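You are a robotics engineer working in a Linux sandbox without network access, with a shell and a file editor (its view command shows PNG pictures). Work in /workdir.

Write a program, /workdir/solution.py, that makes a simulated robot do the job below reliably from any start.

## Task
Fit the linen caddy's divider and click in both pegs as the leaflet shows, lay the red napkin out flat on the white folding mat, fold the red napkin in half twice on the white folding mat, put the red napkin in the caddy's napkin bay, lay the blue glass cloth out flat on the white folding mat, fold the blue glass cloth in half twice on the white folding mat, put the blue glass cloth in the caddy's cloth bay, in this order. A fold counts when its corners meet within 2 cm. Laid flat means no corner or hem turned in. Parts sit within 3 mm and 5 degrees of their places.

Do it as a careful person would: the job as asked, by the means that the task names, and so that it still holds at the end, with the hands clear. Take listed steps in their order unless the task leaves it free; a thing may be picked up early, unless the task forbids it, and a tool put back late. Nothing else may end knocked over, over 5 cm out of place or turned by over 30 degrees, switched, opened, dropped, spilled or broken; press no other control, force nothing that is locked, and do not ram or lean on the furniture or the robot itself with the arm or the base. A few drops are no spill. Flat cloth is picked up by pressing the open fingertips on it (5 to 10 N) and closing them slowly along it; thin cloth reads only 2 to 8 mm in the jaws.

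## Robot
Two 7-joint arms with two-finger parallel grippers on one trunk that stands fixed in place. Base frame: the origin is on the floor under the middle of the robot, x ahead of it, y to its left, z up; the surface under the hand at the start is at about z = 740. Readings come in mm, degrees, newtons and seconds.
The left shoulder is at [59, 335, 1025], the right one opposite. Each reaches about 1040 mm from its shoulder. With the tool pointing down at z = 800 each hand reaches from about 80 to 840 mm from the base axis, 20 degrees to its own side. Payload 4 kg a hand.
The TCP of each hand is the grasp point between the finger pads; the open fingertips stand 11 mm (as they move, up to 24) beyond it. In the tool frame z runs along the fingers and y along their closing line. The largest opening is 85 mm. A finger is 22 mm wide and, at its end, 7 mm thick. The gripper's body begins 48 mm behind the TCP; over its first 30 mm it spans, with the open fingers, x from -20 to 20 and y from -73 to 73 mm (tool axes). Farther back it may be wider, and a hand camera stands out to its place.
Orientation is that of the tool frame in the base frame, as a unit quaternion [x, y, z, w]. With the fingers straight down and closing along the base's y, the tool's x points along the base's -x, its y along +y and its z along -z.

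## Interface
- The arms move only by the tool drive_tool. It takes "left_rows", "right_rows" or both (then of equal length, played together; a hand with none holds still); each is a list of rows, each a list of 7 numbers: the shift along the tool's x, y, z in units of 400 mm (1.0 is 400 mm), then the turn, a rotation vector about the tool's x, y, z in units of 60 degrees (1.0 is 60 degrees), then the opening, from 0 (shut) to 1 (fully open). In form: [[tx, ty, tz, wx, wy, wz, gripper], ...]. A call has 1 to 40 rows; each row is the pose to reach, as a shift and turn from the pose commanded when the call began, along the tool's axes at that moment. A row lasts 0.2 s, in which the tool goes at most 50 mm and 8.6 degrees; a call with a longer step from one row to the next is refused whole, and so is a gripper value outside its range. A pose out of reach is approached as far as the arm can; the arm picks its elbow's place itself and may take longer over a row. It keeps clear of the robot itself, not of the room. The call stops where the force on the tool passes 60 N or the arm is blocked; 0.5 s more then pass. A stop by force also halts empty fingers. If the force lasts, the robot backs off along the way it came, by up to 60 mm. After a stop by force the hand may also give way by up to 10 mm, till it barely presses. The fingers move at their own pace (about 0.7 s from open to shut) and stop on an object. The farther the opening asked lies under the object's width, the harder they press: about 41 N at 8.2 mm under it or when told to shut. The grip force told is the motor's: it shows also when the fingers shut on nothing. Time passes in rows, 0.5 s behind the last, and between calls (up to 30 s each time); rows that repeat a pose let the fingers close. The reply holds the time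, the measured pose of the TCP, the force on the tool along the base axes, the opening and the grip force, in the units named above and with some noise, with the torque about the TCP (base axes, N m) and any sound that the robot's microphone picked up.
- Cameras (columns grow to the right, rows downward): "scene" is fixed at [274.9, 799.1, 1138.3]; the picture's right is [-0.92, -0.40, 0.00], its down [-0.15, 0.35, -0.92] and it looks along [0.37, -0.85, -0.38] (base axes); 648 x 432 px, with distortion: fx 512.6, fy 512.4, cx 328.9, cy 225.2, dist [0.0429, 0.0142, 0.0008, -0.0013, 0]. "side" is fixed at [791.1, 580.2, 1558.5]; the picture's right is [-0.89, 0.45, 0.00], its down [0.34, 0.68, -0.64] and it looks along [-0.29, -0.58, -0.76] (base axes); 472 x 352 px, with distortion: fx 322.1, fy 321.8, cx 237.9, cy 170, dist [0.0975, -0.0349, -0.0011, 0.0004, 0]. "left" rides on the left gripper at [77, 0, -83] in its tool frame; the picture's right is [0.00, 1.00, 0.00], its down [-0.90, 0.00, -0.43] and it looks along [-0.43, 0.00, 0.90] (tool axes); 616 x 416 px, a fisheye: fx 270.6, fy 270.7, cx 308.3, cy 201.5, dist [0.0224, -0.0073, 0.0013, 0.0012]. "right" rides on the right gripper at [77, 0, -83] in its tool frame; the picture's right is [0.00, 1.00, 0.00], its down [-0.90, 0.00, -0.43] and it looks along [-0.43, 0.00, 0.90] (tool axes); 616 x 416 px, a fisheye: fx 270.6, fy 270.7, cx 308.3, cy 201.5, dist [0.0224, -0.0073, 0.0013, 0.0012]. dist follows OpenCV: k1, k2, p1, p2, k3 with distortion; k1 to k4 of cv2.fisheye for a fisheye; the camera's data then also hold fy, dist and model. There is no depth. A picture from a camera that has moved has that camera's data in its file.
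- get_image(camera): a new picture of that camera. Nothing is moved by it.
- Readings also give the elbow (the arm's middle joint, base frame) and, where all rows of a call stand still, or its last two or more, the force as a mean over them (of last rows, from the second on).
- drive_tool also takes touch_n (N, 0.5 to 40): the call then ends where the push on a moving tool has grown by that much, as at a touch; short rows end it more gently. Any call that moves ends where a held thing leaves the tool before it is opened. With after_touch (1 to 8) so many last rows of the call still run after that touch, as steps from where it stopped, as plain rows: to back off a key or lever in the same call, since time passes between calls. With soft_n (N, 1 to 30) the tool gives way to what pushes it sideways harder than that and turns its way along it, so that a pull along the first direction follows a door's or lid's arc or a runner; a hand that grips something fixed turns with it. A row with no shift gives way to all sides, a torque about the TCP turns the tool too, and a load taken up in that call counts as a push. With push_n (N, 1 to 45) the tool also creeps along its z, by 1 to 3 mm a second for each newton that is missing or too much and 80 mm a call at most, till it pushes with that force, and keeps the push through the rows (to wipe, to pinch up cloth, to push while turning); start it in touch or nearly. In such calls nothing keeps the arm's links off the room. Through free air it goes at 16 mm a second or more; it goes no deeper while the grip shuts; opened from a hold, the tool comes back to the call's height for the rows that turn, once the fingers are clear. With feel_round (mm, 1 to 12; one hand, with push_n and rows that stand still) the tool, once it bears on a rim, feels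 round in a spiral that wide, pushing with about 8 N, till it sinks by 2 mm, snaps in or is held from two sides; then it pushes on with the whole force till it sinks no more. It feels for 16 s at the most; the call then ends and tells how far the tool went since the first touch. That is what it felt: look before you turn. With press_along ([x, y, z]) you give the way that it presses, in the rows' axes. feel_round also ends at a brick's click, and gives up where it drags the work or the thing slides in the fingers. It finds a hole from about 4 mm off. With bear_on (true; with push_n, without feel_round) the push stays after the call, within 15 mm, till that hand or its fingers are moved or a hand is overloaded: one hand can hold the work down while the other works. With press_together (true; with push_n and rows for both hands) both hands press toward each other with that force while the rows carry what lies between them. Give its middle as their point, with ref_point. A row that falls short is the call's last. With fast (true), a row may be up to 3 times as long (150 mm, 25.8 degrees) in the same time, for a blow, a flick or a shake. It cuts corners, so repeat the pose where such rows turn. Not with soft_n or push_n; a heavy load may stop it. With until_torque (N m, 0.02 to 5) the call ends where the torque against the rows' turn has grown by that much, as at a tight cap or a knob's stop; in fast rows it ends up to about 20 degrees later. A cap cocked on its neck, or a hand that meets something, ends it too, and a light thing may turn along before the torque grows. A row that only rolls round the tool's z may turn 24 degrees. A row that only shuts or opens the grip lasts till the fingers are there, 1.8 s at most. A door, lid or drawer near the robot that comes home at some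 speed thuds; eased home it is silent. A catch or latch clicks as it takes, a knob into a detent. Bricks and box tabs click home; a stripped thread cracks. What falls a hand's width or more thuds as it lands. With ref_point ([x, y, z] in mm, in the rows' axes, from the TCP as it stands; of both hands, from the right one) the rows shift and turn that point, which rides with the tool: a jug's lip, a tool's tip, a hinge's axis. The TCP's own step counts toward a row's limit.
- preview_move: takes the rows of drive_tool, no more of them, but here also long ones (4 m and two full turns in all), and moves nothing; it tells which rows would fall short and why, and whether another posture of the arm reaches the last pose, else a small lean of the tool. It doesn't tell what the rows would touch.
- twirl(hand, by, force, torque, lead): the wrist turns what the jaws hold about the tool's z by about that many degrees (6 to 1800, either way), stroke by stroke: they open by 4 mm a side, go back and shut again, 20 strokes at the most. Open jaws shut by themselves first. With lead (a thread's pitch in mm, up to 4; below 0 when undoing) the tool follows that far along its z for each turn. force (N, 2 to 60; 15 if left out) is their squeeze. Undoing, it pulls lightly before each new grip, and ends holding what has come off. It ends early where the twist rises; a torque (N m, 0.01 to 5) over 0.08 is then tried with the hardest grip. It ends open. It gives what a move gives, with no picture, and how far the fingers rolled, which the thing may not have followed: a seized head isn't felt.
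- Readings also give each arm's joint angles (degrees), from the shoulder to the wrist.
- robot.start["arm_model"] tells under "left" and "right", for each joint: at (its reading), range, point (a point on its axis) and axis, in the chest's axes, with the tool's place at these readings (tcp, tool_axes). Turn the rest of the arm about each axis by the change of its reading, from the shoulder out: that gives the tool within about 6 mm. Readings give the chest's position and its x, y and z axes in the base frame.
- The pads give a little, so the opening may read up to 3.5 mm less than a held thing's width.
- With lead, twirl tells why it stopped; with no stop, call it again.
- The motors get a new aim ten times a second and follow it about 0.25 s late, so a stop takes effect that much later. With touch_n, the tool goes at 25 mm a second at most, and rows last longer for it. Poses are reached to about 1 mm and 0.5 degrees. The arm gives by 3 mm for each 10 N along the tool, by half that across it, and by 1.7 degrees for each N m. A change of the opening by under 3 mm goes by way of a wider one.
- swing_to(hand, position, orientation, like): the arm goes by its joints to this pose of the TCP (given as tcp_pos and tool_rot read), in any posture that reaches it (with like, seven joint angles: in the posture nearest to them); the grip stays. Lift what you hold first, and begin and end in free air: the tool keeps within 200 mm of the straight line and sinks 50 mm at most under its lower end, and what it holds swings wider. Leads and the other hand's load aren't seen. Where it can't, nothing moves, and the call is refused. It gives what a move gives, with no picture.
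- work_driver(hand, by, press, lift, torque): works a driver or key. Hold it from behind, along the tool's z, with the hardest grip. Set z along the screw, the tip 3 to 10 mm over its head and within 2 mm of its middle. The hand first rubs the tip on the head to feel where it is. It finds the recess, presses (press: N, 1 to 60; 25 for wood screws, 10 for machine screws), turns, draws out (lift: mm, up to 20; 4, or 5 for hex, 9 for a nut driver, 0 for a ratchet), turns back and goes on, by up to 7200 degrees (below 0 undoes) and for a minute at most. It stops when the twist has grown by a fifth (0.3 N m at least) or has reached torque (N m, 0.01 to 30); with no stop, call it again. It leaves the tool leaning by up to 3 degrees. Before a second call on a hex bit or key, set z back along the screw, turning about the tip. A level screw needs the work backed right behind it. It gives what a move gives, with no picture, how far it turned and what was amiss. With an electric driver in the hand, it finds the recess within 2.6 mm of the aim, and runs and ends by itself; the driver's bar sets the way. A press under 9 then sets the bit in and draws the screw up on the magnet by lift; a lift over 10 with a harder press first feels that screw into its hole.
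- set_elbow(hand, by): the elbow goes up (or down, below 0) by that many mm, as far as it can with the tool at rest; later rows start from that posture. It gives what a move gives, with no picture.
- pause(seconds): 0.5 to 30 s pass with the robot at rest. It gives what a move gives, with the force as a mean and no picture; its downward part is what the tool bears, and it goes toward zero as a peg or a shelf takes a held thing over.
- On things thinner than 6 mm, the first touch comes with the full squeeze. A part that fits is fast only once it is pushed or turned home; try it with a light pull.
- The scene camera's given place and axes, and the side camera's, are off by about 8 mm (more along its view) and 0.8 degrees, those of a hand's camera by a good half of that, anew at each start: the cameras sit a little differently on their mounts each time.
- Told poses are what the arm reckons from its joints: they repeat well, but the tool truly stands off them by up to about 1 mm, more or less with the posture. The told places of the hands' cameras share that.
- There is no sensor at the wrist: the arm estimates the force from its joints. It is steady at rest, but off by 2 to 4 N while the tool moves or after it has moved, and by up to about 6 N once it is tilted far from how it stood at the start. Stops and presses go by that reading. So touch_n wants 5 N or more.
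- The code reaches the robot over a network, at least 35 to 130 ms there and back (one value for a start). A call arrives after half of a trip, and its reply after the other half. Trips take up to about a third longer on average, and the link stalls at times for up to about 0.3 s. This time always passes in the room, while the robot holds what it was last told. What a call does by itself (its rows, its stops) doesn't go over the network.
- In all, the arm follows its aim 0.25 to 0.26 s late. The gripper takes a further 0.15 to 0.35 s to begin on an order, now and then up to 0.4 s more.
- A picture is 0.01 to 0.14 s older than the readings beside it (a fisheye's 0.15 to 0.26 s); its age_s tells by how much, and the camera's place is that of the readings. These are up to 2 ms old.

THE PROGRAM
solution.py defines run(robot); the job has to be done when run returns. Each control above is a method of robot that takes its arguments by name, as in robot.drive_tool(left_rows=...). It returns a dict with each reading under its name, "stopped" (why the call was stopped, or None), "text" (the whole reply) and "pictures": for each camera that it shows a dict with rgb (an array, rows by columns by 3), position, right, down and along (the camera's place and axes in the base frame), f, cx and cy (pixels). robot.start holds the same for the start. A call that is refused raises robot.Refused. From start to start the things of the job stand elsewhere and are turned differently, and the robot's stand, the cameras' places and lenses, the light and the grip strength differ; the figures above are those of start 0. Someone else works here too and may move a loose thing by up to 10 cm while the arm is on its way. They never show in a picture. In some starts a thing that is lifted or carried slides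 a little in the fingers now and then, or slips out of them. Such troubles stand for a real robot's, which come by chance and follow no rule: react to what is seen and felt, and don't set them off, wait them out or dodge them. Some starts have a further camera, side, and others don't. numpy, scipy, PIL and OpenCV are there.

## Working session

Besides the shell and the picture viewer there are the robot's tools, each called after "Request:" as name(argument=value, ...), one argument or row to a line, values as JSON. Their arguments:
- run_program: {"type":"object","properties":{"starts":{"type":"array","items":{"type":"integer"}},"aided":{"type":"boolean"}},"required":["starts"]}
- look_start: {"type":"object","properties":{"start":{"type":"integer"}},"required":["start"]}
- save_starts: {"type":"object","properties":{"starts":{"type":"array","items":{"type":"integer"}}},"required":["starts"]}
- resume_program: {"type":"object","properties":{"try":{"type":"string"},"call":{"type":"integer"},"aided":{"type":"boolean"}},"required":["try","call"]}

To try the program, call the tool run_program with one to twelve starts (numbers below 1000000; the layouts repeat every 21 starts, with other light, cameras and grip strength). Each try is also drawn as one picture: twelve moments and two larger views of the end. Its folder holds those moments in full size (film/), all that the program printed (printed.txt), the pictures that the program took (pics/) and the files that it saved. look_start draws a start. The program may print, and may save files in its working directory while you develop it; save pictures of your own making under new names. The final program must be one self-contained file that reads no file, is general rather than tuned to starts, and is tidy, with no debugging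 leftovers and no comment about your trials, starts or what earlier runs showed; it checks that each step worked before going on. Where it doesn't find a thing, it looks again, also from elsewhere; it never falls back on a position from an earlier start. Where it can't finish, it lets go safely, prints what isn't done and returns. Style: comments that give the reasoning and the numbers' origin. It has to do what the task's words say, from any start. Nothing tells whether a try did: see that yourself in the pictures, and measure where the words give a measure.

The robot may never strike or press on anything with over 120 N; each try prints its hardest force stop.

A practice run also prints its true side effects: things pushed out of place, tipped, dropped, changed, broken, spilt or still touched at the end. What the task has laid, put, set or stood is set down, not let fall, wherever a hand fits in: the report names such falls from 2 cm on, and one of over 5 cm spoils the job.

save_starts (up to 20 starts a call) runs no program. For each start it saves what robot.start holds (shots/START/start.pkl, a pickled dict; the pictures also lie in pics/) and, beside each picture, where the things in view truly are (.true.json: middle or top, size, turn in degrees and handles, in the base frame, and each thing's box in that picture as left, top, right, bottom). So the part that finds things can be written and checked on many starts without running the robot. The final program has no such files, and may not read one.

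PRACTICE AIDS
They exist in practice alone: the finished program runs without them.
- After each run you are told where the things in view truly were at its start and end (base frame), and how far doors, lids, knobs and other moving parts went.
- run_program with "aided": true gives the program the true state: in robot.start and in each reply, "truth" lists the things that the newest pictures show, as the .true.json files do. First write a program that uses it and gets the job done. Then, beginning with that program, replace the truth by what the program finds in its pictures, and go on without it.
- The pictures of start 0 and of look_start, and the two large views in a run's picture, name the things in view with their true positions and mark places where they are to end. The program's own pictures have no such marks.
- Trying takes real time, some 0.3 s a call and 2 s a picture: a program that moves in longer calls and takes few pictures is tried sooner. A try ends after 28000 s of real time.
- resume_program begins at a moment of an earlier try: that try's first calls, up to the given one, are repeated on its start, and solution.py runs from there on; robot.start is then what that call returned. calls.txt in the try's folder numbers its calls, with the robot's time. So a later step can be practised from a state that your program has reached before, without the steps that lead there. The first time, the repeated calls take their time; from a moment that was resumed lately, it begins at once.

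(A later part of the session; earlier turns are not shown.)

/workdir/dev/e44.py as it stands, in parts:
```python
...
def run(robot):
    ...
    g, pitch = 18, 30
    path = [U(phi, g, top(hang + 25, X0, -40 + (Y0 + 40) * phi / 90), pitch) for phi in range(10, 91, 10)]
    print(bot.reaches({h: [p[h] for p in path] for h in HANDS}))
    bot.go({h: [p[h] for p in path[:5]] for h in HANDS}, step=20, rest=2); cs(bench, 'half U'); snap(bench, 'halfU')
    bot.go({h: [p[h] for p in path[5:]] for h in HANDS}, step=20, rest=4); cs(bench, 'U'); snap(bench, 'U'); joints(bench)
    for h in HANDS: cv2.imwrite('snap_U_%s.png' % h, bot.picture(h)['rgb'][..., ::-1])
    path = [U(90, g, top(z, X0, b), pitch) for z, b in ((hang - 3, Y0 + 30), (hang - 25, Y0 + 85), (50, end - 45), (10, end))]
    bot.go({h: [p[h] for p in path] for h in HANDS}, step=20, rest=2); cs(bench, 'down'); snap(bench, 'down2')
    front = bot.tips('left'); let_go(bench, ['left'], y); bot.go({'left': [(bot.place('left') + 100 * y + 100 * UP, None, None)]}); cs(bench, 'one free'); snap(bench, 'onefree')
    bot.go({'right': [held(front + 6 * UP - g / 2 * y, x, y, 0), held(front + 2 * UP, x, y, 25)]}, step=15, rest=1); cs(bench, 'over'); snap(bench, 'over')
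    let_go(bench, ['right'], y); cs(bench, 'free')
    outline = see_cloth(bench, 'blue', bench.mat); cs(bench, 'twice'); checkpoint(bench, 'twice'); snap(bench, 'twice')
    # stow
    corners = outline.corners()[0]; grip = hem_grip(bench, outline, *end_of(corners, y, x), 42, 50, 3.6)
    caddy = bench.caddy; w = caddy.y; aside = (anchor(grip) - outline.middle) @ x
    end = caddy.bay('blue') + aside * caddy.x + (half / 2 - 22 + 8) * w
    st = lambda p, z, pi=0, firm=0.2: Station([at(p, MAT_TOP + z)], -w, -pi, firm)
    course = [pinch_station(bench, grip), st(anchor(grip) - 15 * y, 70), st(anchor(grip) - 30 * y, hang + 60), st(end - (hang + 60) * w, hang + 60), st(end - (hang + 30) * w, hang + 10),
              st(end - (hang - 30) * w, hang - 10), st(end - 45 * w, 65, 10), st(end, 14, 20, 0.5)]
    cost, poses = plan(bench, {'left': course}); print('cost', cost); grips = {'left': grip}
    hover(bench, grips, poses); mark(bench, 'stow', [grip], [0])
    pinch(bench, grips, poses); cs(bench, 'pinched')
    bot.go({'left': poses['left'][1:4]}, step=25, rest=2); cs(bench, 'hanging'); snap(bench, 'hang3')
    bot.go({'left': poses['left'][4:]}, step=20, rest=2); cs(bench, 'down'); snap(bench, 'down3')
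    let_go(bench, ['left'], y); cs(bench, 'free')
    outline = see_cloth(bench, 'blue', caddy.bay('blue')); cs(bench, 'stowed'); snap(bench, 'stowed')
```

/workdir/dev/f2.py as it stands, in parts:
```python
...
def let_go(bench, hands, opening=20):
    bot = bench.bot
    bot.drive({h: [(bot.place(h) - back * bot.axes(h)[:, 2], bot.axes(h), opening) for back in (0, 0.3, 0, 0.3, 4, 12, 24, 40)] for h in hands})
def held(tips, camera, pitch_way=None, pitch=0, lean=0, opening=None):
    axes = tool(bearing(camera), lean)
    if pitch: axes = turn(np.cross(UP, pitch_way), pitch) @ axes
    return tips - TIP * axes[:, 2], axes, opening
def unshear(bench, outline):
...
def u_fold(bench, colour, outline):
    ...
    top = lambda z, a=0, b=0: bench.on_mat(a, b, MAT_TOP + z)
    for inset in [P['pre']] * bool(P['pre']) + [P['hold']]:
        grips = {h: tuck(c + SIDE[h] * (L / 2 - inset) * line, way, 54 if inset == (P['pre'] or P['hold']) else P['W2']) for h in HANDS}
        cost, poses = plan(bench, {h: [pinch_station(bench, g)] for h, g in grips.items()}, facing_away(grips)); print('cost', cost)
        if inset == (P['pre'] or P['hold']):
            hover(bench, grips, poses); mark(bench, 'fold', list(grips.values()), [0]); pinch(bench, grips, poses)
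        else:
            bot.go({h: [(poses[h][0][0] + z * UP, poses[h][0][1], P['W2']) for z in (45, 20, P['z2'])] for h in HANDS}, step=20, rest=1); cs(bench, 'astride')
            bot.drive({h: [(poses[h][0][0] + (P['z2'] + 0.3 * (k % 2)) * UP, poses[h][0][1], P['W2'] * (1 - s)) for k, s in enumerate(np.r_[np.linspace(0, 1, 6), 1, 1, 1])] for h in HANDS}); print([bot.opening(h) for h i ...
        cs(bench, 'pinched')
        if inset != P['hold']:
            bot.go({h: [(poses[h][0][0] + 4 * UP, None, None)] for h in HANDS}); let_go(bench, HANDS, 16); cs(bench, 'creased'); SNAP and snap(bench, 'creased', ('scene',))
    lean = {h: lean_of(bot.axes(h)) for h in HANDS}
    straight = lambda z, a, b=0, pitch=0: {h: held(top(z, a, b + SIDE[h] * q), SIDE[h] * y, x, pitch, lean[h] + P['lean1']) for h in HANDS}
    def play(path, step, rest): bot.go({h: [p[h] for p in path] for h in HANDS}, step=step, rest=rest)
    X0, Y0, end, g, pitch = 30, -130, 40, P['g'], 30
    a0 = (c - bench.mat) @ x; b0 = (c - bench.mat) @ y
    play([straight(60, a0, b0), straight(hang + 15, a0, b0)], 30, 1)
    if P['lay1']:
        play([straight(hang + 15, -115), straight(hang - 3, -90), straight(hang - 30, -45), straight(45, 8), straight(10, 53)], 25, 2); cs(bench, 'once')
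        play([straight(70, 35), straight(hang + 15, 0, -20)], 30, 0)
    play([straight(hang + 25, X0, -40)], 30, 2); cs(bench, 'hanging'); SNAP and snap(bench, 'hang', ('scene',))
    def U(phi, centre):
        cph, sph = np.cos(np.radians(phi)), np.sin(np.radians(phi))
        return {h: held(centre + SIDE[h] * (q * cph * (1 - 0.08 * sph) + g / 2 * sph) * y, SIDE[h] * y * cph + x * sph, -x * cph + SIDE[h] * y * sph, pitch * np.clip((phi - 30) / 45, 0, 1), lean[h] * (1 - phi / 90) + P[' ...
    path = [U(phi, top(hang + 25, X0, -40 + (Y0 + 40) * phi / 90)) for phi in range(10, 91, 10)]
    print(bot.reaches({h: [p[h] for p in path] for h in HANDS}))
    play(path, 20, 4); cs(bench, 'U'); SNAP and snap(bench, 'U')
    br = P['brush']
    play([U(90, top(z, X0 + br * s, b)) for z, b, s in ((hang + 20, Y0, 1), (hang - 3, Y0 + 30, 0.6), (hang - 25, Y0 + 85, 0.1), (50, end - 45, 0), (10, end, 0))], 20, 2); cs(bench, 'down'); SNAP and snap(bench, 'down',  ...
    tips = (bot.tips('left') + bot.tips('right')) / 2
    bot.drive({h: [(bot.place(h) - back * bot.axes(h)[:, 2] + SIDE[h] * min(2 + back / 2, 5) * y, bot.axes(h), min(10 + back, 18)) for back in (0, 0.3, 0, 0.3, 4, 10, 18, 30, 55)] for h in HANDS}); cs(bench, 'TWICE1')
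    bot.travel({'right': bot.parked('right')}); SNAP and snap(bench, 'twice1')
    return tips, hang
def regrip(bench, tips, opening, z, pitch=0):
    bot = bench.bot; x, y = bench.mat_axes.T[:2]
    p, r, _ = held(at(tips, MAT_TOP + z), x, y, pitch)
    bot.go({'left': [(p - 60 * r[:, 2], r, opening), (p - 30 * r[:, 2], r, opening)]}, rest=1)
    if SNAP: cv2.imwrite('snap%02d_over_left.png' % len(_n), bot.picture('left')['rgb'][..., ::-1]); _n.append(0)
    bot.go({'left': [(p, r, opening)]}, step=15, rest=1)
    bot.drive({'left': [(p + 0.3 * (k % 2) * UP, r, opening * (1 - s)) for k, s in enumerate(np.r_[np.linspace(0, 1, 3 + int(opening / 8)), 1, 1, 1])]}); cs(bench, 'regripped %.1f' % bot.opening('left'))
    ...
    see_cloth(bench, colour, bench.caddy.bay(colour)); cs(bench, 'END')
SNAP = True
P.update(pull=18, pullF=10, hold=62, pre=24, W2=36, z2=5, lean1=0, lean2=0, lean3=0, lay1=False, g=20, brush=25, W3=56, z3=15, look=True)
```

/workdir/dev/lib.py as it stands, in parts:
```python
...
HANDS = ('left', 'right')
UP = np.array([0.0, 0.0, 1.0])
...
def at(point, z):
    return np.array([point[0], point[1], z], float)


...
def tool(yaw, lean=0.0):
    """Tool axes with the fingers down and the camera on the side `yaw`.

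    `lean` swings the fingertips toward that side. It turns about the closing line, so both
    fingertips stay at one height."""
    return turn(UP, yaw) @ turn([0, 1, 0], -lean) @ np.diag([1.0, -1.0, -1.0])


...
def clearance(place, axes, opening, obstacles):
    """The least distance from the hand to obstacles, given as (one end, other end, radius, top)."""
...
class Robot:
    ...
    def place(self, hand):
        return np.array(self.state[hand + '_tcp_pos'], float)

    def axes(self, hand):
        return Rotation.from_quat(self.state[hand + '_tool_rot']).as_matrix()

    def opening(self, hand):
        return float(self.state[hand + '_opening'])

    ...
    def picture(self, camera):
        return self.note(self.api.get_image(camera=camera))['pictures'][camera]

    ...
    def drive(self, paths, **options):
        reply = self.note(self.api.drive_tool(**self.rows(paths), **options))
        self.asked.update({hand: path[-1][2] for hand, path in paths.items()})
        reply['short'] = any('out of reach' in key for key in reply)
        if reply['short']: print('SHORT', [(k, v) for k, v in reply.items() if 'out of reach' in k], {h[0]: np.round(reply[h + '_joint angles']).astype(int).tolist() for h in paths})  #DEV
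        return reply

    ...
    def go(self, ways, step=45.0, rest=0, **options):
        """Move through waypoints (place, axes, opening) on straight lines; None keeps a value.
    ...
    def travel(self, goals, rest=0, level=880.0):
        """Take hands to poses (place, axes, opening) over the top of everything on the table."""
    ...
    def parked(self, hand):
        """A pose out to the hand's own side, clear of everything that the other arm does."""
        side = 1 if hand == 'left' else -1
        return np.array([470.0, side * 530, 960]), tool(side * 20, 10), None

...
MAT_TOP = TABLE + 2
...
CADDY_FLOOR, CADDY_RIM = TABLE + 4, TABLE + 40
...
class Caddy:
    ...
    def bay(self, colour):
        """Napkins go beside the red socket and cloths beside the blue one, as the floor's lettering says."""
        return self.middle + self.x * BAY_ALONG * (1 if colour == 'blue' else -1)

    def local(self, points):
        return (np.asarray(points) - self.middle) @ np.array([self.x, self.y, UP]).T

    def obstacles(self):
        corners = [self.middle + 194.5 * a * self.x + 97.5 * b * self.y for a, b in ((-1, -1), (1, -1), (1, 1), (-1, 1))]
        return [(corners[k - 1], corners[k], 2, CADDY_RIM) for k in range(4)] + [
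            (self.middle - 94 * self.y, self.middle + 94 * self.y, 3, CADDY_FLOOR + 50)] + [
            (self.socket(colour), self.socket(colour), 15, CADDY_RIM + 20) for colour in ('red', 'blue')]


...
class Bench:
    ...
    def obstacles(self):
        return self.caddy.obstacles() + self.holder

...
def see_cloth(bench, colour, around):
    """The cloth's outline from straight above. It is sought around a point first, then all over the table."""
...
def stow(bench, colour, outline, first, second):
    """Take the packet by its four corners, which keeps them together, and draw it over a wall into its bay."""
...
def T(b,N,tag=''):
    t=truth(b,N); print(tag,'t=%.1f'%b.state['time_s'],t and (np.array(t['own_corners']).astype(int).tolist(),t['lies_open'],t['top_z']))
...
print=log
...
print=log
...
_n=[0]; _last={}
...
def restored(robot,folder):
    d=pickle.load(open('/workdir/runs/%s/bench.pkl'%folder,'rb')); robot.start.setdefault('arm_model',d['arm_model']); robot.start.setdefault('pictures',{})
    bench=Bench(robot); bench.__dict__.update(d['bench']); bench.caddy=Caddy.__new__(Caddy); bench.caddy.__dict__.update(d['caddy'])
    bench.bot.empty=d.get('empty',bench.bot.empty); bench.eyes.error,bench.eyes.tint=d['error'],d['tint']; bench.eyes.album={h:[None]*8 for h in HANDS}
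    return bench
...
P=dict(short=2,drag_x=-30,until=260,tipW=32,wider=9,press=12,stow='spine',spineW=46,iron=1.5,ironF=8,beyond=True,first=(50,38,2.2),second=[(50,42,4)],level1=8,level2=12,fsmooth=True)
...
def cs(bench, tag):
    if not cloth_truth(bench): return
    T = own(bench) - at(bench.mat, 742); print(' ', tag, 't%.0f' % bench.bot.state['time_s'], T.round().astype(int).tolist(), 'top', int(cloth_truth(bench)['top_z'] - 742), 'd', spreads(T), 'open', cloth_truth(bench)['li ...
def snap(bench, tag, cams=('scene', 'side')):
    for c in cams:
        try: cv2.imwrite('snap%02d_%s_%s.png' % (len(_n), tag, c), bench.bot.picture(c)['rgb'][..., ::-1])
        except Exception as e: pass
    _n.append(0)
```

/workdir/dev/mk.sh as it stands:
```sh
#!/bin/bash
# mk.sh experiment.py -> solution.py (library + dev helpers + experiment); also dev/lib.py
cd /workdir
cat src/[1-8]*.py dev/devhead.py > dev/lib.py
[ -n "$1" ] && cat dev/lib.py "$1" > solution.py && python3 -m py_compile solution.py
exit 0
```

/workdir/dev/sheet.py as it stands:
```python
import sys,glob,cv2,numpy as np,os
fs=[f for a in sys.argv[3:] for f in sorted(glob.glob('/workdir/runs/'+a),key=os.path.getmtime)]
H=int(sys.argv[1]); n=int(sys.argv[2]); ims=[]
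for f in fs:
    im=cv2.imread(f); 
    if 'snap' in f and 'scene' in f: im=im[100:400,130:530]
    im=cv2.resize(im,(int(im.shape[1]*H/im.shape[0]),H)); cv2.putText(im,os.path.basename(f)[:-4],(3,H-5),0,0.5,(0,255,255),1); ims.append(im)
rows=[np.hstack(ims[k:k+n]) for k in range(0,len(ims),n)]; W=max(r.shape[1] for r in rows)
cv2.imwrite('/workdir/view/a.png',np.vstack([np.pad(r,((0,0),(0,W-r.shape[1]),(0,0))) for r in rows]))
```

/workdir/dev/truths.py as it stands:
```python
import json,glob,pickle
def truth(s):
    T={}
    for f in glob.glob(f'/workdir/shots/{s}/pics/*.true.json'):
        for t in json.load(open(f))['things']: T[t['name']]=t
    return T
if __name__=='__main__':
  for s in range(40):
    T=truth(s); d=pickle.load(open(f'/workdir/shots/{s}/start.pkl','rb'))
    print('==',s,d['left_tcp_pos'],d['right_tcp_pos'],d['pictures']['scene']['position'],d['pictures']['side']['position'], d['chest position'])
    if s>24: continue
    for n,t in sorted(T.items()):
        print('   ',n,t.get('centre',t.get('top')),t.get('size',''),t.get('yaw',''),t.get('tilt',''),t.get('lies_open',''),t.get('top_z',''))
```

Request:
resume_program(
  try="050_start1504",
  call=72,
  aided=true,
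)

```text
start 1504: the program crashed; ended at 282 s after 40 calls; force stops 0; side effects: glass cloth is still touched; picture: runs/060_start1504/film.png
truly, at the start (base frame, mm): caddy divider middle [687.0, -114.0, 779.0], turned -94.0 degrees; red marker peg middle [701.0, -278.0, 754.0], turned -161.0 degrees; blue marker peg middle [741.0, -220.0, 754.0], turned 173.0 degrees; red napkin middle [398.0, -428.0, 759.0], its own corners [[420.0, -440.0, 741.0], [323.0, -348.0, 741.0], [317.0, -392.0, 741.0], [392.0, -476.0, 741.0]], 25% lying open; white folding mat top [448.0, -135.0, 742.0], turned 90.0 degrees; caddy's napkin bay top [389.0, 153.0, 744.0], turned 90.0 degrees; blue glass cloth middle [541.0, -562.0, 762.0], its own corners [[471.0, -561.0, 743.0], [511.0, -624.0, 741.0], [593.0, -614.0, 741.0], [527.0, -540.0, 741.0]], 23% lying open; caddy's cloth bay top [585.0, 153.0, 744.0], turned 90.0 degrees; linen caddy middle [487.0, 166.0, 760.0], turned 0.0 degrees; parts holder middle [670.0, -112.0, 754.0], turned -94.0 degrees
truly, at the end (base frame, mm): caddy divider middle [687.0, -114.0, 779.0], turned -94.0 degrees; red marker peg middle [701.0, -278.0, 754.0], turned -161.0 degrees; blue marker peg middle [741.0, -220.0, 754.0], turned 173.0 degrees; red napkin middle [398.0, -428.0, 759.0], its own corners [[420.0, -440.0, 741.0], [322.0, -348.0, 741.0], [317.0, -392.0, 741.0], [392.0, -476.0, 741.0]], 26% lying open; white folding mat top [448.0, -135.0, 742.0], turned 90.0 degrees; caddy's napkin bay top [389.0, 153.0, 744.0], turned 90.0 degrees; blue glass cloth middle [495.0, -189.0, 799.0], its own corners [[561.0, -216.0, 772.0], [518.0, -191.0, 759.0], [540.0, -197.0, 748.0], [551.0, -192.0, 749.0]], 18%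 lying open; caddy's cloth bay top [585.0, 153.0, 744.0], turned 90.0 degrees; parts holder middle [670.0, -112.0, 754.0], turned -94.0 degrees; leaflet middle [885.0, -145.0, 873.0], turned -89.0 degrees; linen caddy middle [487.0, 166.0, 760.0], turned 0.0 degrees
truly, parts that move: brown mailer right inner wall turns from 90 (shut) to 0 (open) degrees: 0 at the start, 0 to 0 on the way, 0 at the end; brown mailer right wall top turns from 90 (shut) to 0 (open) degrees: 0 at the start, 0 to 0 on the way, 0 at the end; brown mailer right outer wall turns from 90 (shut) to 0 (open) degrees: -0 at the start, -0 to -0 on the way, -0 at the end; brown mailer right back ear turns from 90 (shut) to 0 (open) degrees: 0 at the start, 0 to 0 on the way, 0 at the end; brown mailer right lid wing turns from 90 (shut) to 0 (open) degrees: 0 at the start, 0 to 0 on the way, 0 at the end; brown mailer right front ear turns from 90 (shut) to 0 (open) degrees: -0 at the start, -0 to -0 on the way, -0 at the end
Traceback (most recent call last):
  File "solution.py", line 2165, in run
    rest_of(bench, 'blue', outline)
    ~~~~~~~^^^^^^^^^^^^^^^^^^^^^^^^
  File "solution.py", line 2154, in rest_of
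    P['run'] = 170; tips = one_hand_lay(bench, bench.on_mat(30, 40), hang, 30, 'TWICE2')
                           ~~~~~~~~~~~~^^^^^^^^^^^^^^^^^^^^^^^^^^^^^^^^^^^^^^^^^^^^^^^^^
  File "solution.py", line 2146, in one_hand_lay
    bot.go({'left': [pose(end - P['run'] * y + br * x, MAT_TOP + hang + level)]}, step=30, rest=4); cs(bench, 'hanging'); SNAP and snap(bench, 'hang_' + tag, ('scene',))
    ~~~~~~^^^^^^^^^^^^^^^^^^^^^^^^^^^^^^^^^^^^^^^^^^^^^^^^^^^^^^^^^^^^^^^^^^^^^^^^^^^^^^^^^^^^^^^^
  File "solution.py", line 393, in go
    raise Unreached('a pose is out of reach')
<run_path>.Unreached: a pose is out of reach
```

```bash
cd /workdir; cut -c1-200 runs/060*/log.txt | grep -v "^   q"; python3 dev/sheet.py 330 5 '060*/look0[34].jpg' '060*/snap*scene.png' '060*/snap*left.png'
```

```text
LOOK 1 blue area 1.02 box [280.1 318.5] whole True
  TRUTH  t=179 [[-128, -165, 2], [147, -152, 1], [145, 159, 2], [-132, 145, 1]] open 0.99 top 7 d [276, 312, 278, 311, 425, 408]
  flat t179 [[-128, -166, 2], [148, -153, 1], [146, 159, 2], [-132, 145, 1]] top 7 d [276, 312, 278, 311, 425, 408] open 0.99
diagonals [398. 412.]
cost 0.6150537910486635
  pulled t189 [[-124, -163, 2], [151, -155, 1], [144, 154, 2], [-134, 146, 1]] top 7 d [275, 309, 278, 309, 415, 414] open 0.98
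[array([ 6.5, -3. , 12. ]), array([-8.8,  5.8, 11.5])]
  (left the tool, going on)
  unsheared t192 [[-124, -163, 2], [151, -155, 1], [144, 154, 2], [-134, 147, 1]] top 6 d [275, 309, 278, 310, 415, 415] open 0.98
LOOK 2 blue area 1.01 box [278.1 314.7] whole True
  TRUTH  t=198 [[-124, -162, 2], [150, -154, 1], [143, 154, 2], [-134, 147, 1]] open 0.98 top 6 d [275, 309, 278, 310, 415, 415]
cost 2.477587785192205
 MOVE fold [0] [('c3', -112, 22, 'z1'), ('c0', -112, -24, 'z2')]
  pinched [('l', 'W54', 'lean0', 1.9), ('r', 'W54', 'lean0', 3.7)]  l:c2[26, 114, -14] r:c1[22, -113, -14]
  pinched t218 [[-100, -166, 1], [129, -154, 1], [120, 158, 3], [-109, 146, 1]] top 38 d [229, 312, 229, 312, 391, 382] open 0.84
  creased t222 [[-100, -166, 1], [130, -154, 1], [120, 158, 3], [-109, 146, 1]] top 28 d [230, 312, 229, 312, 391, 383] open 0.84
cost 2.7820953683147955
  astride t224 [[-100, -166, 1], [130, -154, 1], [120, 158, 3], [-109, 146, 1]] top 28 d [230, 312, 229, 312, 391, 383] open 0.84
[1.9, 8.4]
  pinched t242 [[-95, -166, 1], [127, -153, 1], [118, 155, 4], [-109, 145, 1]] top 28 d [222, 308, 227, 311, 385, 380] open 0.82
  hanging t245 [[18, -201, 30], [38, -188, 22], [46, 101, 23], [12, 107, 24]] top 163 d [25, 289, 34, 308, 303, 296] open 0.11
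True
  U t250 [[100, -145, 31], [91, -133, 28], [78, -129, 23], [83, -107, 19]] top 160 d [15, 14, 22, 43, 28, 28] open 0.11
  down t254 [[98, -77, 1], [83, -80, 2], [92, -64, 2], [103, -57, 6]] top 35 d [15, 18, 13, 21, 14, 30] open 0.22
  TWICE1 t257 [[100, -80, 1], [83, -82, 1], [92, -64, 3], [104, -57, 5]] top 43 d [17, 20, 14, 23, 18, 32] open 0.24
  regripped 7.8 t278 [[98, -74, 3], [81, -80, 3], [92, -63, 3], [103, -57, 6]] top 37 d [18, 20, 12, 17, 12, 31] open 0.24
SHORT [('left hand out of reach, approached as far as the arm can', 'row 4 (row 4: joint 4 at its end (1 is at the shoulder); short by 13.0 mm and 0.0 degrees)')] {'l': [52, 74, -4, 3, 4, 104, -52]}
```

View /workdir/view/a.png

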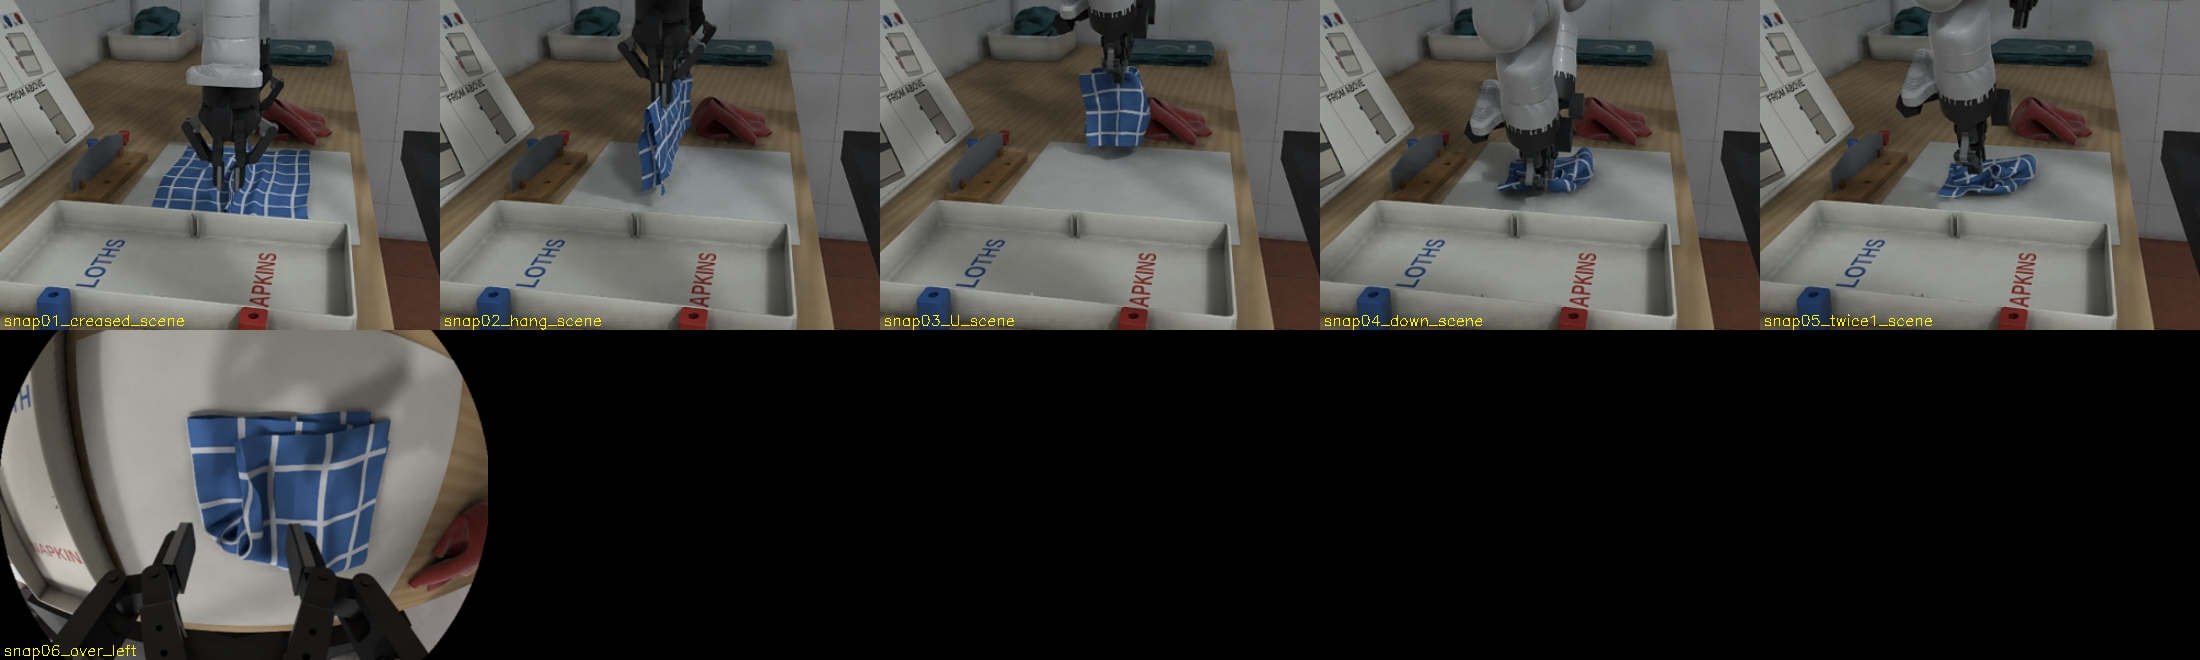

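```bash
cd /workdir; tail -42 runs/060*/calls.txt | cut -c1-110; cat dev/fake.py | head -40
```

```text
71 176.8 s drive_tool
72 176.9 s get_image
73 179.3 s drive_tool
74 179.4 s get_image
75 184.7 s drive_tool
76 185.9 s drive_tool
77 188.9 s drive_tool
78 190.0 s drive_tool
79 191.3 s pause
80 192.1 s drive_tool
81 197.8 s drive_tool
82 197.9 s get_image
83 202.3 s drive_tool
84 203.3 s drive_tool
85 203.4 s preview_move
86 204.6 s drive_tool
87 216.8 s drive_tool
88 218.4 s drive_tool
89 219.2 s drive_tool
90 222.0 s drive_tool
91 222.1 s get_image
92 223.9 s drive_tool
93 241.5 s drive_tool
94 243.3 s drive_tool
95 244.8 s drive_tool
96 244.8 s get_image
97 245.0 s preview_move
98 250.0 s drive_tool
99 250.1 s get_image
100 250.2 s get_image
101 254.3 s drive_tool
102 254.4 s get_image
103 256.8 s drive_tool
104 260.1 s drive_tool
105 260.2 s get_image
106 260.4 s get_image
107 262.2 s drive_tool
108 262.3 s get_image
109 263.7 s drive_tool
110 278.3 s drive_tool
111 280.5 s drive_tool
112 282.3 s drive_tool
"""A kinematic stand-in for the robot: checks that the planning code runs, and the poses' slack."""
import sys,pickle; sys.path.insert(0,'/workdir/dev')
import numpy as np, lib
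from lib import *
from truths import truth as true_things
print=lib.print=lib._print
VERB=[True]
class Api:
    Refused=KeyError
    def __init__(s,start):
        s.start=pickle.load(open('/workdir/shots/%d/start.pkl'%start,'rb')); s.st=dict(s.start); s.worst=(1e9,1e9); s.bot=None
    def drive_tool(s,left_rows=None,right_rows=None,**k):
        P={}
        for h,rows in (('left',left_rows),('right',right_rows)):
            p,R=np.array(s.st[h+'_tcp_pos']),Rotation.from_quat(s.st[h+'_tool_rot']).as_matrix()
            if rows is None: P[h]=[(p,R)]*40; continue
            P[h]=[(p+R@np.array(r[:3])*400,R@Rotation.from_rotvec(np.radians(np.array(r[3:6])*60)).as_matrix()) for r in rows]
            s.st[h+'_tcp_pos']=P[h][-1][0].tolist(); s.st[h+'_tool_rot']=Rotation.from_matrix(P[h][-1][1]).as_quat().tolist(); s.st[h+'_opening']=max(rows[-1][6]*85,2)
        sl=min(s.bot.arm[h].slack(*q) for h in P for q in P[h]); g=min(s.bot.gap(a,b) for a,b in zip(P['left'],P['right']))
        if sl<-10 and VERB[0]:
            import traceback
            h,k=min(((h,k) for h in P for k in range(len(P[h]))),key=lambda a:s.bot.arm[a[0]].slack(*P[a[0]][a[1]]))
            y,l=yaw_and_lean(P[h][k][1]); print('   slack',round(sl),h,k,len(P[h]),P[h][k][0].round(),round(y),l[:2].round(),[f.name+':%d'%f.lineno for f in traceback.extract_stack()[-5:-2]],s.bot.arm[h].posture(*P[h][k]).round())
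        s.worst=(min(s.worst[0],sl),min(s.worst[1],g)); s.st['time_s']+=0.5+0.2*len(left_rows or right_rows)
        return dict(s.st,stopped=None)
    def preview_move(s,**k): return dict(text='every row is in reach')
    def pause(s,seconds): return dict(s.st,stopped=None)
def fake(start):
    api=Api(start); b=Bench(api); api.bot=b.bot; t=true_things(start)
    b.mat=np.array(t['white folding mat']['top']); b.mat_axes=np.eye(3)
    b.caddy=Caddy(b.mat+[-61,399.2,38],b.mat+[139,399.2,38]); h=b.mat+[207,0,0]
    b.holder=[(h-[0,75,0],h+[0,75,0],35,HOLDER_TOP)]; b.colour='red'
    b.bot.raise_elbows=lambda hands:False; b.bot.wound=lambda h:False; home(b); return b,api
def home(b):
    api=b.bot.api
    for h,pose in (('left',b.bot.parked('left')),('right',b.bot.viewing('right',b.mat,330))):
        api.st[h+'_tcp_pos']=pose[0].tolist(); api.st[h+'_tool_rot']=Rotation.from_matrix(pose[1]).as_quat().tolist()
    b.bot.state.update(api.st); api.worst=(1e9,1e9)
def rect(b,x0,x1,y0,y1):
    c=[b.on_mat(*p,744) for p in ((x0,y0),(x1,y0),(x1,y1),(x0,y1))]
```

```bash
cd /workdir; python3 - <<'E'
s=open('dev/f2.py').read()
a=s.index("            bot.drive({h: [(poses[h][0][0] + (P['z2']"); b=s.index("\n",a)
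s=s[:a]+"            bot.drive({h: [(*bot.pose(h)[:2], P['W2'] * s) for s in (0.5, 0)] for h in HANDS}); print([bot.opening(h) for h in HANDS])"+s[b:]
s=s.replace("X0, Y0, end, g, pitch = 30, -130, 40,","X0, Y0, end, g, pitch = -10, -140, 30,")
a=s.index("    tips = (bot.tips('left') + bot.tips('right')) / 2"); b=s.index("def regrip")
s=s[:a]+'''    front = bot.tips('left')
    bot.drive({'left': [(bot.place('left') - back * bot.axes('left')[:, 2] + min(3 + back / 2, 5) * y, bot.axes('left'), min(12 + back, 18)) for back in (0, 0.3, 0, 4, 10, 18, 30, 55)]}); cs(bench, 'one free')
    bot.go({'left': [(bot.place('left') + 80 * y + 90 * UP, None, None), (top(230, -30, 330), tool(0, 10), None)]})
    tips = at(front + (P['adv'] - g) * y, MAT_TOP + P['zr'])
    bot.go({'right': [held(tips + 6 * UP - 0.6 * P['adv'] * y, x, y, -5, P['lean2']), held(tips, x, y, P['pitchr'], P['lean2'])]}, step=15, rest=1); cs(bench, 'over')
    let_go(bench, ['right'], 14); cs(bench, 'TWICE')
    outline = see_cloth(bench, colour, bench.mat)
    bot.travel({'right': bot.parked('right')}); SNAP and snap(bench, 'twice', ('scene',))
    return tips, hang
'''+s[b:]
a=s.index("def regrip"); b=s.index("SNAP = True")
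s=s[:a]+'''def stow(bench, colour, tips, hang):
    bot = bench.bot; x, y = bench.mat_axes.T[:2]; caddy = bench.caddy; opening = P['W3']
    p, r, _ = held(at(tips + P['y3'] * y, MAT_TOP + P['z3']), x, y, P['pitch3'])
    bot.travel({'left': (p - 50 * r[:, 2], r, opening)}, rest=1)
    if SNAP: cv2.imwrite('snap%02d_over_left.png' % len(_n), bot.picture('left')['rgb'][..., ::-1]); _n.append(0)
    bot.go({'left': [(p, r, opening)]}, step=15, rest=1)
    bot.drive({'left': [(p, r, opening * s) for s in (0.6, 0.3, 0)]}); cs(bench, 'regripped %.1f' % bot.opening('left'))
    start = bot.tips('left'); bay = caddy.bay(colour) + (75 - P['hold']) * caddy.x; br = P['brush2']
    pose = lambda along, z, pitch, aside=0: held(at(bay + along * caddy.y + aside * caddy.x, CADDY_FLOOR + z), caddy.x, caddy.y, pitch, P['lean3'])
    far = next(a for a in range(60, 0, -2) if clearance(*pose(a, P['z4'], P['pitch4'])[:2], 18, bench.obstacles()) > 3); print('far', far)
    bot.go({'left': [held(at(start - 12 * y, MAT_TOP + 70), x, y, 25), held(at(start - 45 * y, MAT_TOP + hang + 30), x, y, 25)]}, step=25, rest=1)
    bot.go({'left': [pose(-150, hang + 30, 15, br)]}, step=30, rest=4); cs(bench, 'hanging'); SNAP and snap(bench, 'hang_stow', ('scene',))
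    bot.go({'left': [pose(-110, hang + 8, 15, br), pose(-40, hang - 15, 15, br / 3), pose(10, 65, 15), pose(far, 35, P['pitch4']), pose(far, P['z4'], P['pitch4'])]}, step=20, rest=2); cs(bench, 'down')
    let_go(bench, ['left'], 18); cs(bench, 'free')
    outline = see_cloth(bench, colour, caddy.bay(colour)); cs(bench, 'STOWED'); SNAP and snap(bench, 'stowed', ('scene',))
    L = caddy.local(outline.rim) - caddy.local(caddy.bay(colour)); print('in bay', L.min(0)[:2].round(), L.max(0)[:2].round())
def rest_of(bench, colour, outline):
    stow(bench, colour, *u_fold(bench, colour, outline))
'''+s[b:]
s+="P.update(lay1=True, adv=16, zr=14, pitchr=15, W3=36, z3=13, y3=4, pitch3=15, brush2=0, z4=13, pitch4=12)\n"
open('dev/f2.py','w').write(s)
E
cat dev/f2.py > dev/e49.py; cat >> dev/e49.py <<'E'
def run(robot):
    bench = restored(robot, '050_start1504'); bench.colour = 'blue'; P['pull'] = 26
    outline = see_cloth(bench, 'blue', bench.mat); cs(bench, 'flat')
    unshear(bench, outline); outline = see_cloth(bench, 'blue', bench.mat)
    rest_of(bench, 'blue', outline)
E
dev/mk.sh dev/e49.py
```

```text
(no output)
```

Request:
resume_program(
  try="050_start1504",
  call=72,
  aided=true,
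)

```text
start 1504: the program ran to its end; ended at 287 s after 52 calls; force stops 0; side effects: none; picture: runs/061_start1504/film.png
truly, at the start (base frame, mm): caddy divider middle [687.0, -114.0, 779.0], turned -94.0 degrees; red marker peg middle [701.0, -278.0, 754.0], turned -161.0 degrees; blue marker peg middle [741.0, -220.0, 754.0], turned 173.0 degrees; red napkin middle [398.0, -428.0, 759.0], its own corners [[420.0, -440.0, 741.0], [323.0, -348.0, 741.0], [317.0, -392.0, 741.0], [392.0, -476.0, 741.0]], 25% lying open; white folding mat top [448.0, -135.0, 742.0], turned 90.0 degrees; caddy's napkin bay top [389.0, 153.0, 744.0], turned 90.0 degrees; blue glass cloth middle [541.0, -562.0, 762.0], its own corners [[471.0, -561.0, 743.0], [511.0, -624.0, 741.0], [593.0, -614.0, 741.0], [527.0, -540.0, 741.0]], 23% lying open; caddy's cloth bay top [585.0, 153.0, 744.0], turned 90.0 degrees; linen caddy middle [487.0, 166.0, 760.0], turned 0.0 degrees; parts holder middle [670.0, -112.0, 754.0], turned -94.0 degrees
truly, at the end (base frame, mm): caddy divider middle [687.0, -114.0, 779.0], turned -94.0 degrees; red marker peg middle [701.0, -278.0, 754.0], turned -161.0 degrees; blue marker peg middle [741.0, -220.0, 754.0], turned 173.0 degrees; red napkin middle [398.0, -428.0, 759.0], its own corners [[420.0, -440.0, 741.0], [322.0, -348.0, 741.0], [317.0, -392.0, 741.0], [392.0, -476.0, 741.0]], 26% lying open; white folding mat top [448.0, -135.0, 742.0], turned 90.0 degrees; caddy's napkin bay top [389.0, 153.0, 744.0], turned 90.0 degrees; blue glass cloth middle [585.0, 98.0, 760.0], its own corners [[664.0, 102.0, 747.0], [655.0, 99.0, 745.0], [596.0, -42.0, 743.0], [598.0, -34.0, 745.0]], 36% lying open; caddy's cloth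 bay top [585.0, 153.0, 744.0], turned 90.0 degrees; linen caddy middle [487.0, 166.0, 760.0], turned 0.0 degrees; test strip case middle [514.0, 445.0, 748.0], turned 5.0 degrees; descaler carton middle [389.0, 440.0, 749.0], turned -4.0 degrees; parts holder middle [670.0, -112.0, 754.0], turned -94.0 degrees
truly, parts that move: brown mailer right inner wall turns from 90 (shut) to 0 (open) degrees: 0 at the start, 0 to 0 on the way, 0 at the end; brown mailer right wall top turns from 90 (shut) to 0 (open) degrees: 0 at the start, 0 to 0 on the way, 0 at the end; brown mailer right outer wall turns from 90 (shut) to 0 (open) degrees: -0 at the start, -0 to -0 on the way, -0 at the end; brown mailer right back ear turns from 90 (shut) to 0 (open) degrees: 0 at the start, 0 to 0 on the way, 0 at the end; brown mailer right lid wing turns from 90 (shut) to 0 (open) degrees: 0 at the start, 0 to 0 on the way, 0 at the end; brown mailer right front ear turns from 90 (shut) to 0 (open) degrees: -0 at the start, -0 to -0 on the way, -0 at the end
```

```bash
cd /workdir; cut -c1-200 runs/061*/log.txt | grep -v "^   q"; python3 dev/sheet.py 330 5 '061*/snap*scene.png' '061*/snap*left.png' $(cd runs; ls 061*/look*.jpg | tail -2)
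```

```text
LOOK 1 blue area 1.02 box [280.2 318.4] whole True
  TRUTH  t=179 [[-128, -165, 2], [147, -152, 1], [145, 159, 2], [-132, 145, 1]] open 0.99 top 7 d [276, 312, 278, 311, 425, 408]
  flat t179 [[-128, -166, 2], [148, -153, 1], [146, 159, 2], [-132, 145, 1]] top 7 d [276, 312, 278, 311, 425, 408] open 0.99
diagonals [399. 413.]
cost 0.6221042650741153
  pulled t189 [[-120, -156, 2], [156, -156, 1], [140, 145, 2], [-137, 147, 1]] top 8 d [276, 301, 277, 303, 397, 421] open 0.95
[array([ 4.9, -4.3, 11. ]), array([-8.7,  6.9,  8.7])]
  (left the tool, going on)
  unsheared t192 [[-119, -155, 2], [145, -150, 1], [138, 146, 3], [-140, 149, 1]] top 13 d [264, 296, 278, 304, 395, 413] open 0.93
LOOK 2 blue area 0.95 box [275.2 308.5] whole True
  TRUTH  t=198 [[-119, -154, 2], [144, -149, 1], [137, 146, 3], [-140, 149, 1]] open 0.93 top 13 d [264, 296, 278, 304, 395, 413]
cost 2.6151577616014254
 MOVE fold [0] [('c3', -112, 29, 'z1'), ('c0', -108, -19, 'z2')]
  pinched [('l', 'W54', 'lean0', 2.5), ('r', 'W54', 'lean0', 3.7)]  l:c3[29, -113, -14] r:c1[31, -109, -14]
  pinched t216 [[-99, -159, 1], [126, -153, 1], [115, 158, 3], [-113, 150, 1]] top 36 d [225, 311, 228, 309, 382, 385] open 0.84
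  creased t220 [[-99, -159, 1], [126, -153, 1], [115, 158, 3], [-113, 150, 1]] top 29 d [225, 311, 228, 309, 382, 385] open 0.84
cost 3.691201881579069
  astride t222 [[-99, -159, 1], [126, -153, 1], [115, 158, 3], [-113, 150, 1]] top 29 d [225, 311, 228, 309, 382, 385] open 0.84
[1.9, 2.5]
  pinched t228 [[-86, -163, 1], [126, -151, 1], [114, 157, 3], [-114, 146, 1]] top 28 d [212, 308, 228, 310, 377, 381] open 0.81
  once t234 [[-50, -160, 3], [-51, -155, 1], [-56, 152, 1], [-65, 150, 1]] top 31 d [5, 307, 9, 310, 312, 305] open 0.45
  hanging t238 [[-16, -199, 34], [-4, -191, 30], [4, 97, 21], [-25, 109, 23]] top 161 d [14, 288, 31, 308, 296, 300] open 0.11
True
  U t243 [[57, -150, 33], [51, -145, 31], [40, -138, 23], [42, -97, 19]] top 157 d [8, 15, 41, 56, 23, 50] open 0.1
  down t247 [[53, -76, 8], [48, -74, 6], [48, -73, 5], [58, -74, 8]] top 43 d [5, 1, 10, 5, 6, 10] open 0.22
  one free t249 [[53, -75, 8], [48, -73, 6], [48, -72, 5], [58, -74, 8]] top 44 d [5, 1, 10, 5, 6, 10] open 0.24
  over t254 [[58, -69, 9], [51, -69, 6], [48, -72, 5], [58, -74, 8]] top 39 d [7, 4, 10, 5, 11, 8] open 0.23
  TWICE t256 [[58, -69, 8], [51, -69, 6], [48, -73, 6], [58, -74, 8]] top 43 d [7, 5, 10, 5, 10, 8] open 0.23
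LOOK 3 blue area 0.23 box [146.8 148.2] whole True
  TRUTH  t=260 [[57, -68, 8], [50, -68, 6], [47, -72, 6], [57, -73, 8]] open 0.23 top 43 d [7, 5, 10, 5, 10, 8]
  regripped 6.5 t272 [[58, -69, 9], [51, -69, 7], [48, -73, 5], [58, -74, 8]] top 42 d [7, 5, 10, 5, 11, 8] open 0.23
far 54
  hanging t277 [[201, 130, 28], [195, 148, 28], [93, -41, 1], [91, -47, 1]] top 163 d [18, 216, 6, 210, 204, 222] open 0.24
  down t281 [[216, 237, 4], [207, 234, 3], [148, 92, 1], [150, 101, 3]] top 46 d [9, 153, 9, 151, 160, 144] open 0.35
  free t284 [[216, 237, 5], [207, 234, 3], [148, 93, 1], [150, 101, 3]] top 45 d [9, 152, 8, 151, 159, 144] open 0.36
LOOK 4 blue area 0.38 box [278.5 152.2] whole True
  TRUTH  t=286 [[215, 237, 5], [206, 234, 3], [147, 93, 1], [149, 101, 3]] open 0.36 top 45 d [9, 152, 8, 151, 159, 144]
  STOWED t286 [[216, 237, 5], [207, 234, 3], [148, 93, 1], [150, 101, 3]] top 45 d [9, 152, 8, 151, 159, 144] open 0.36
in bay [ -99. -194.] [79. 73.]
```

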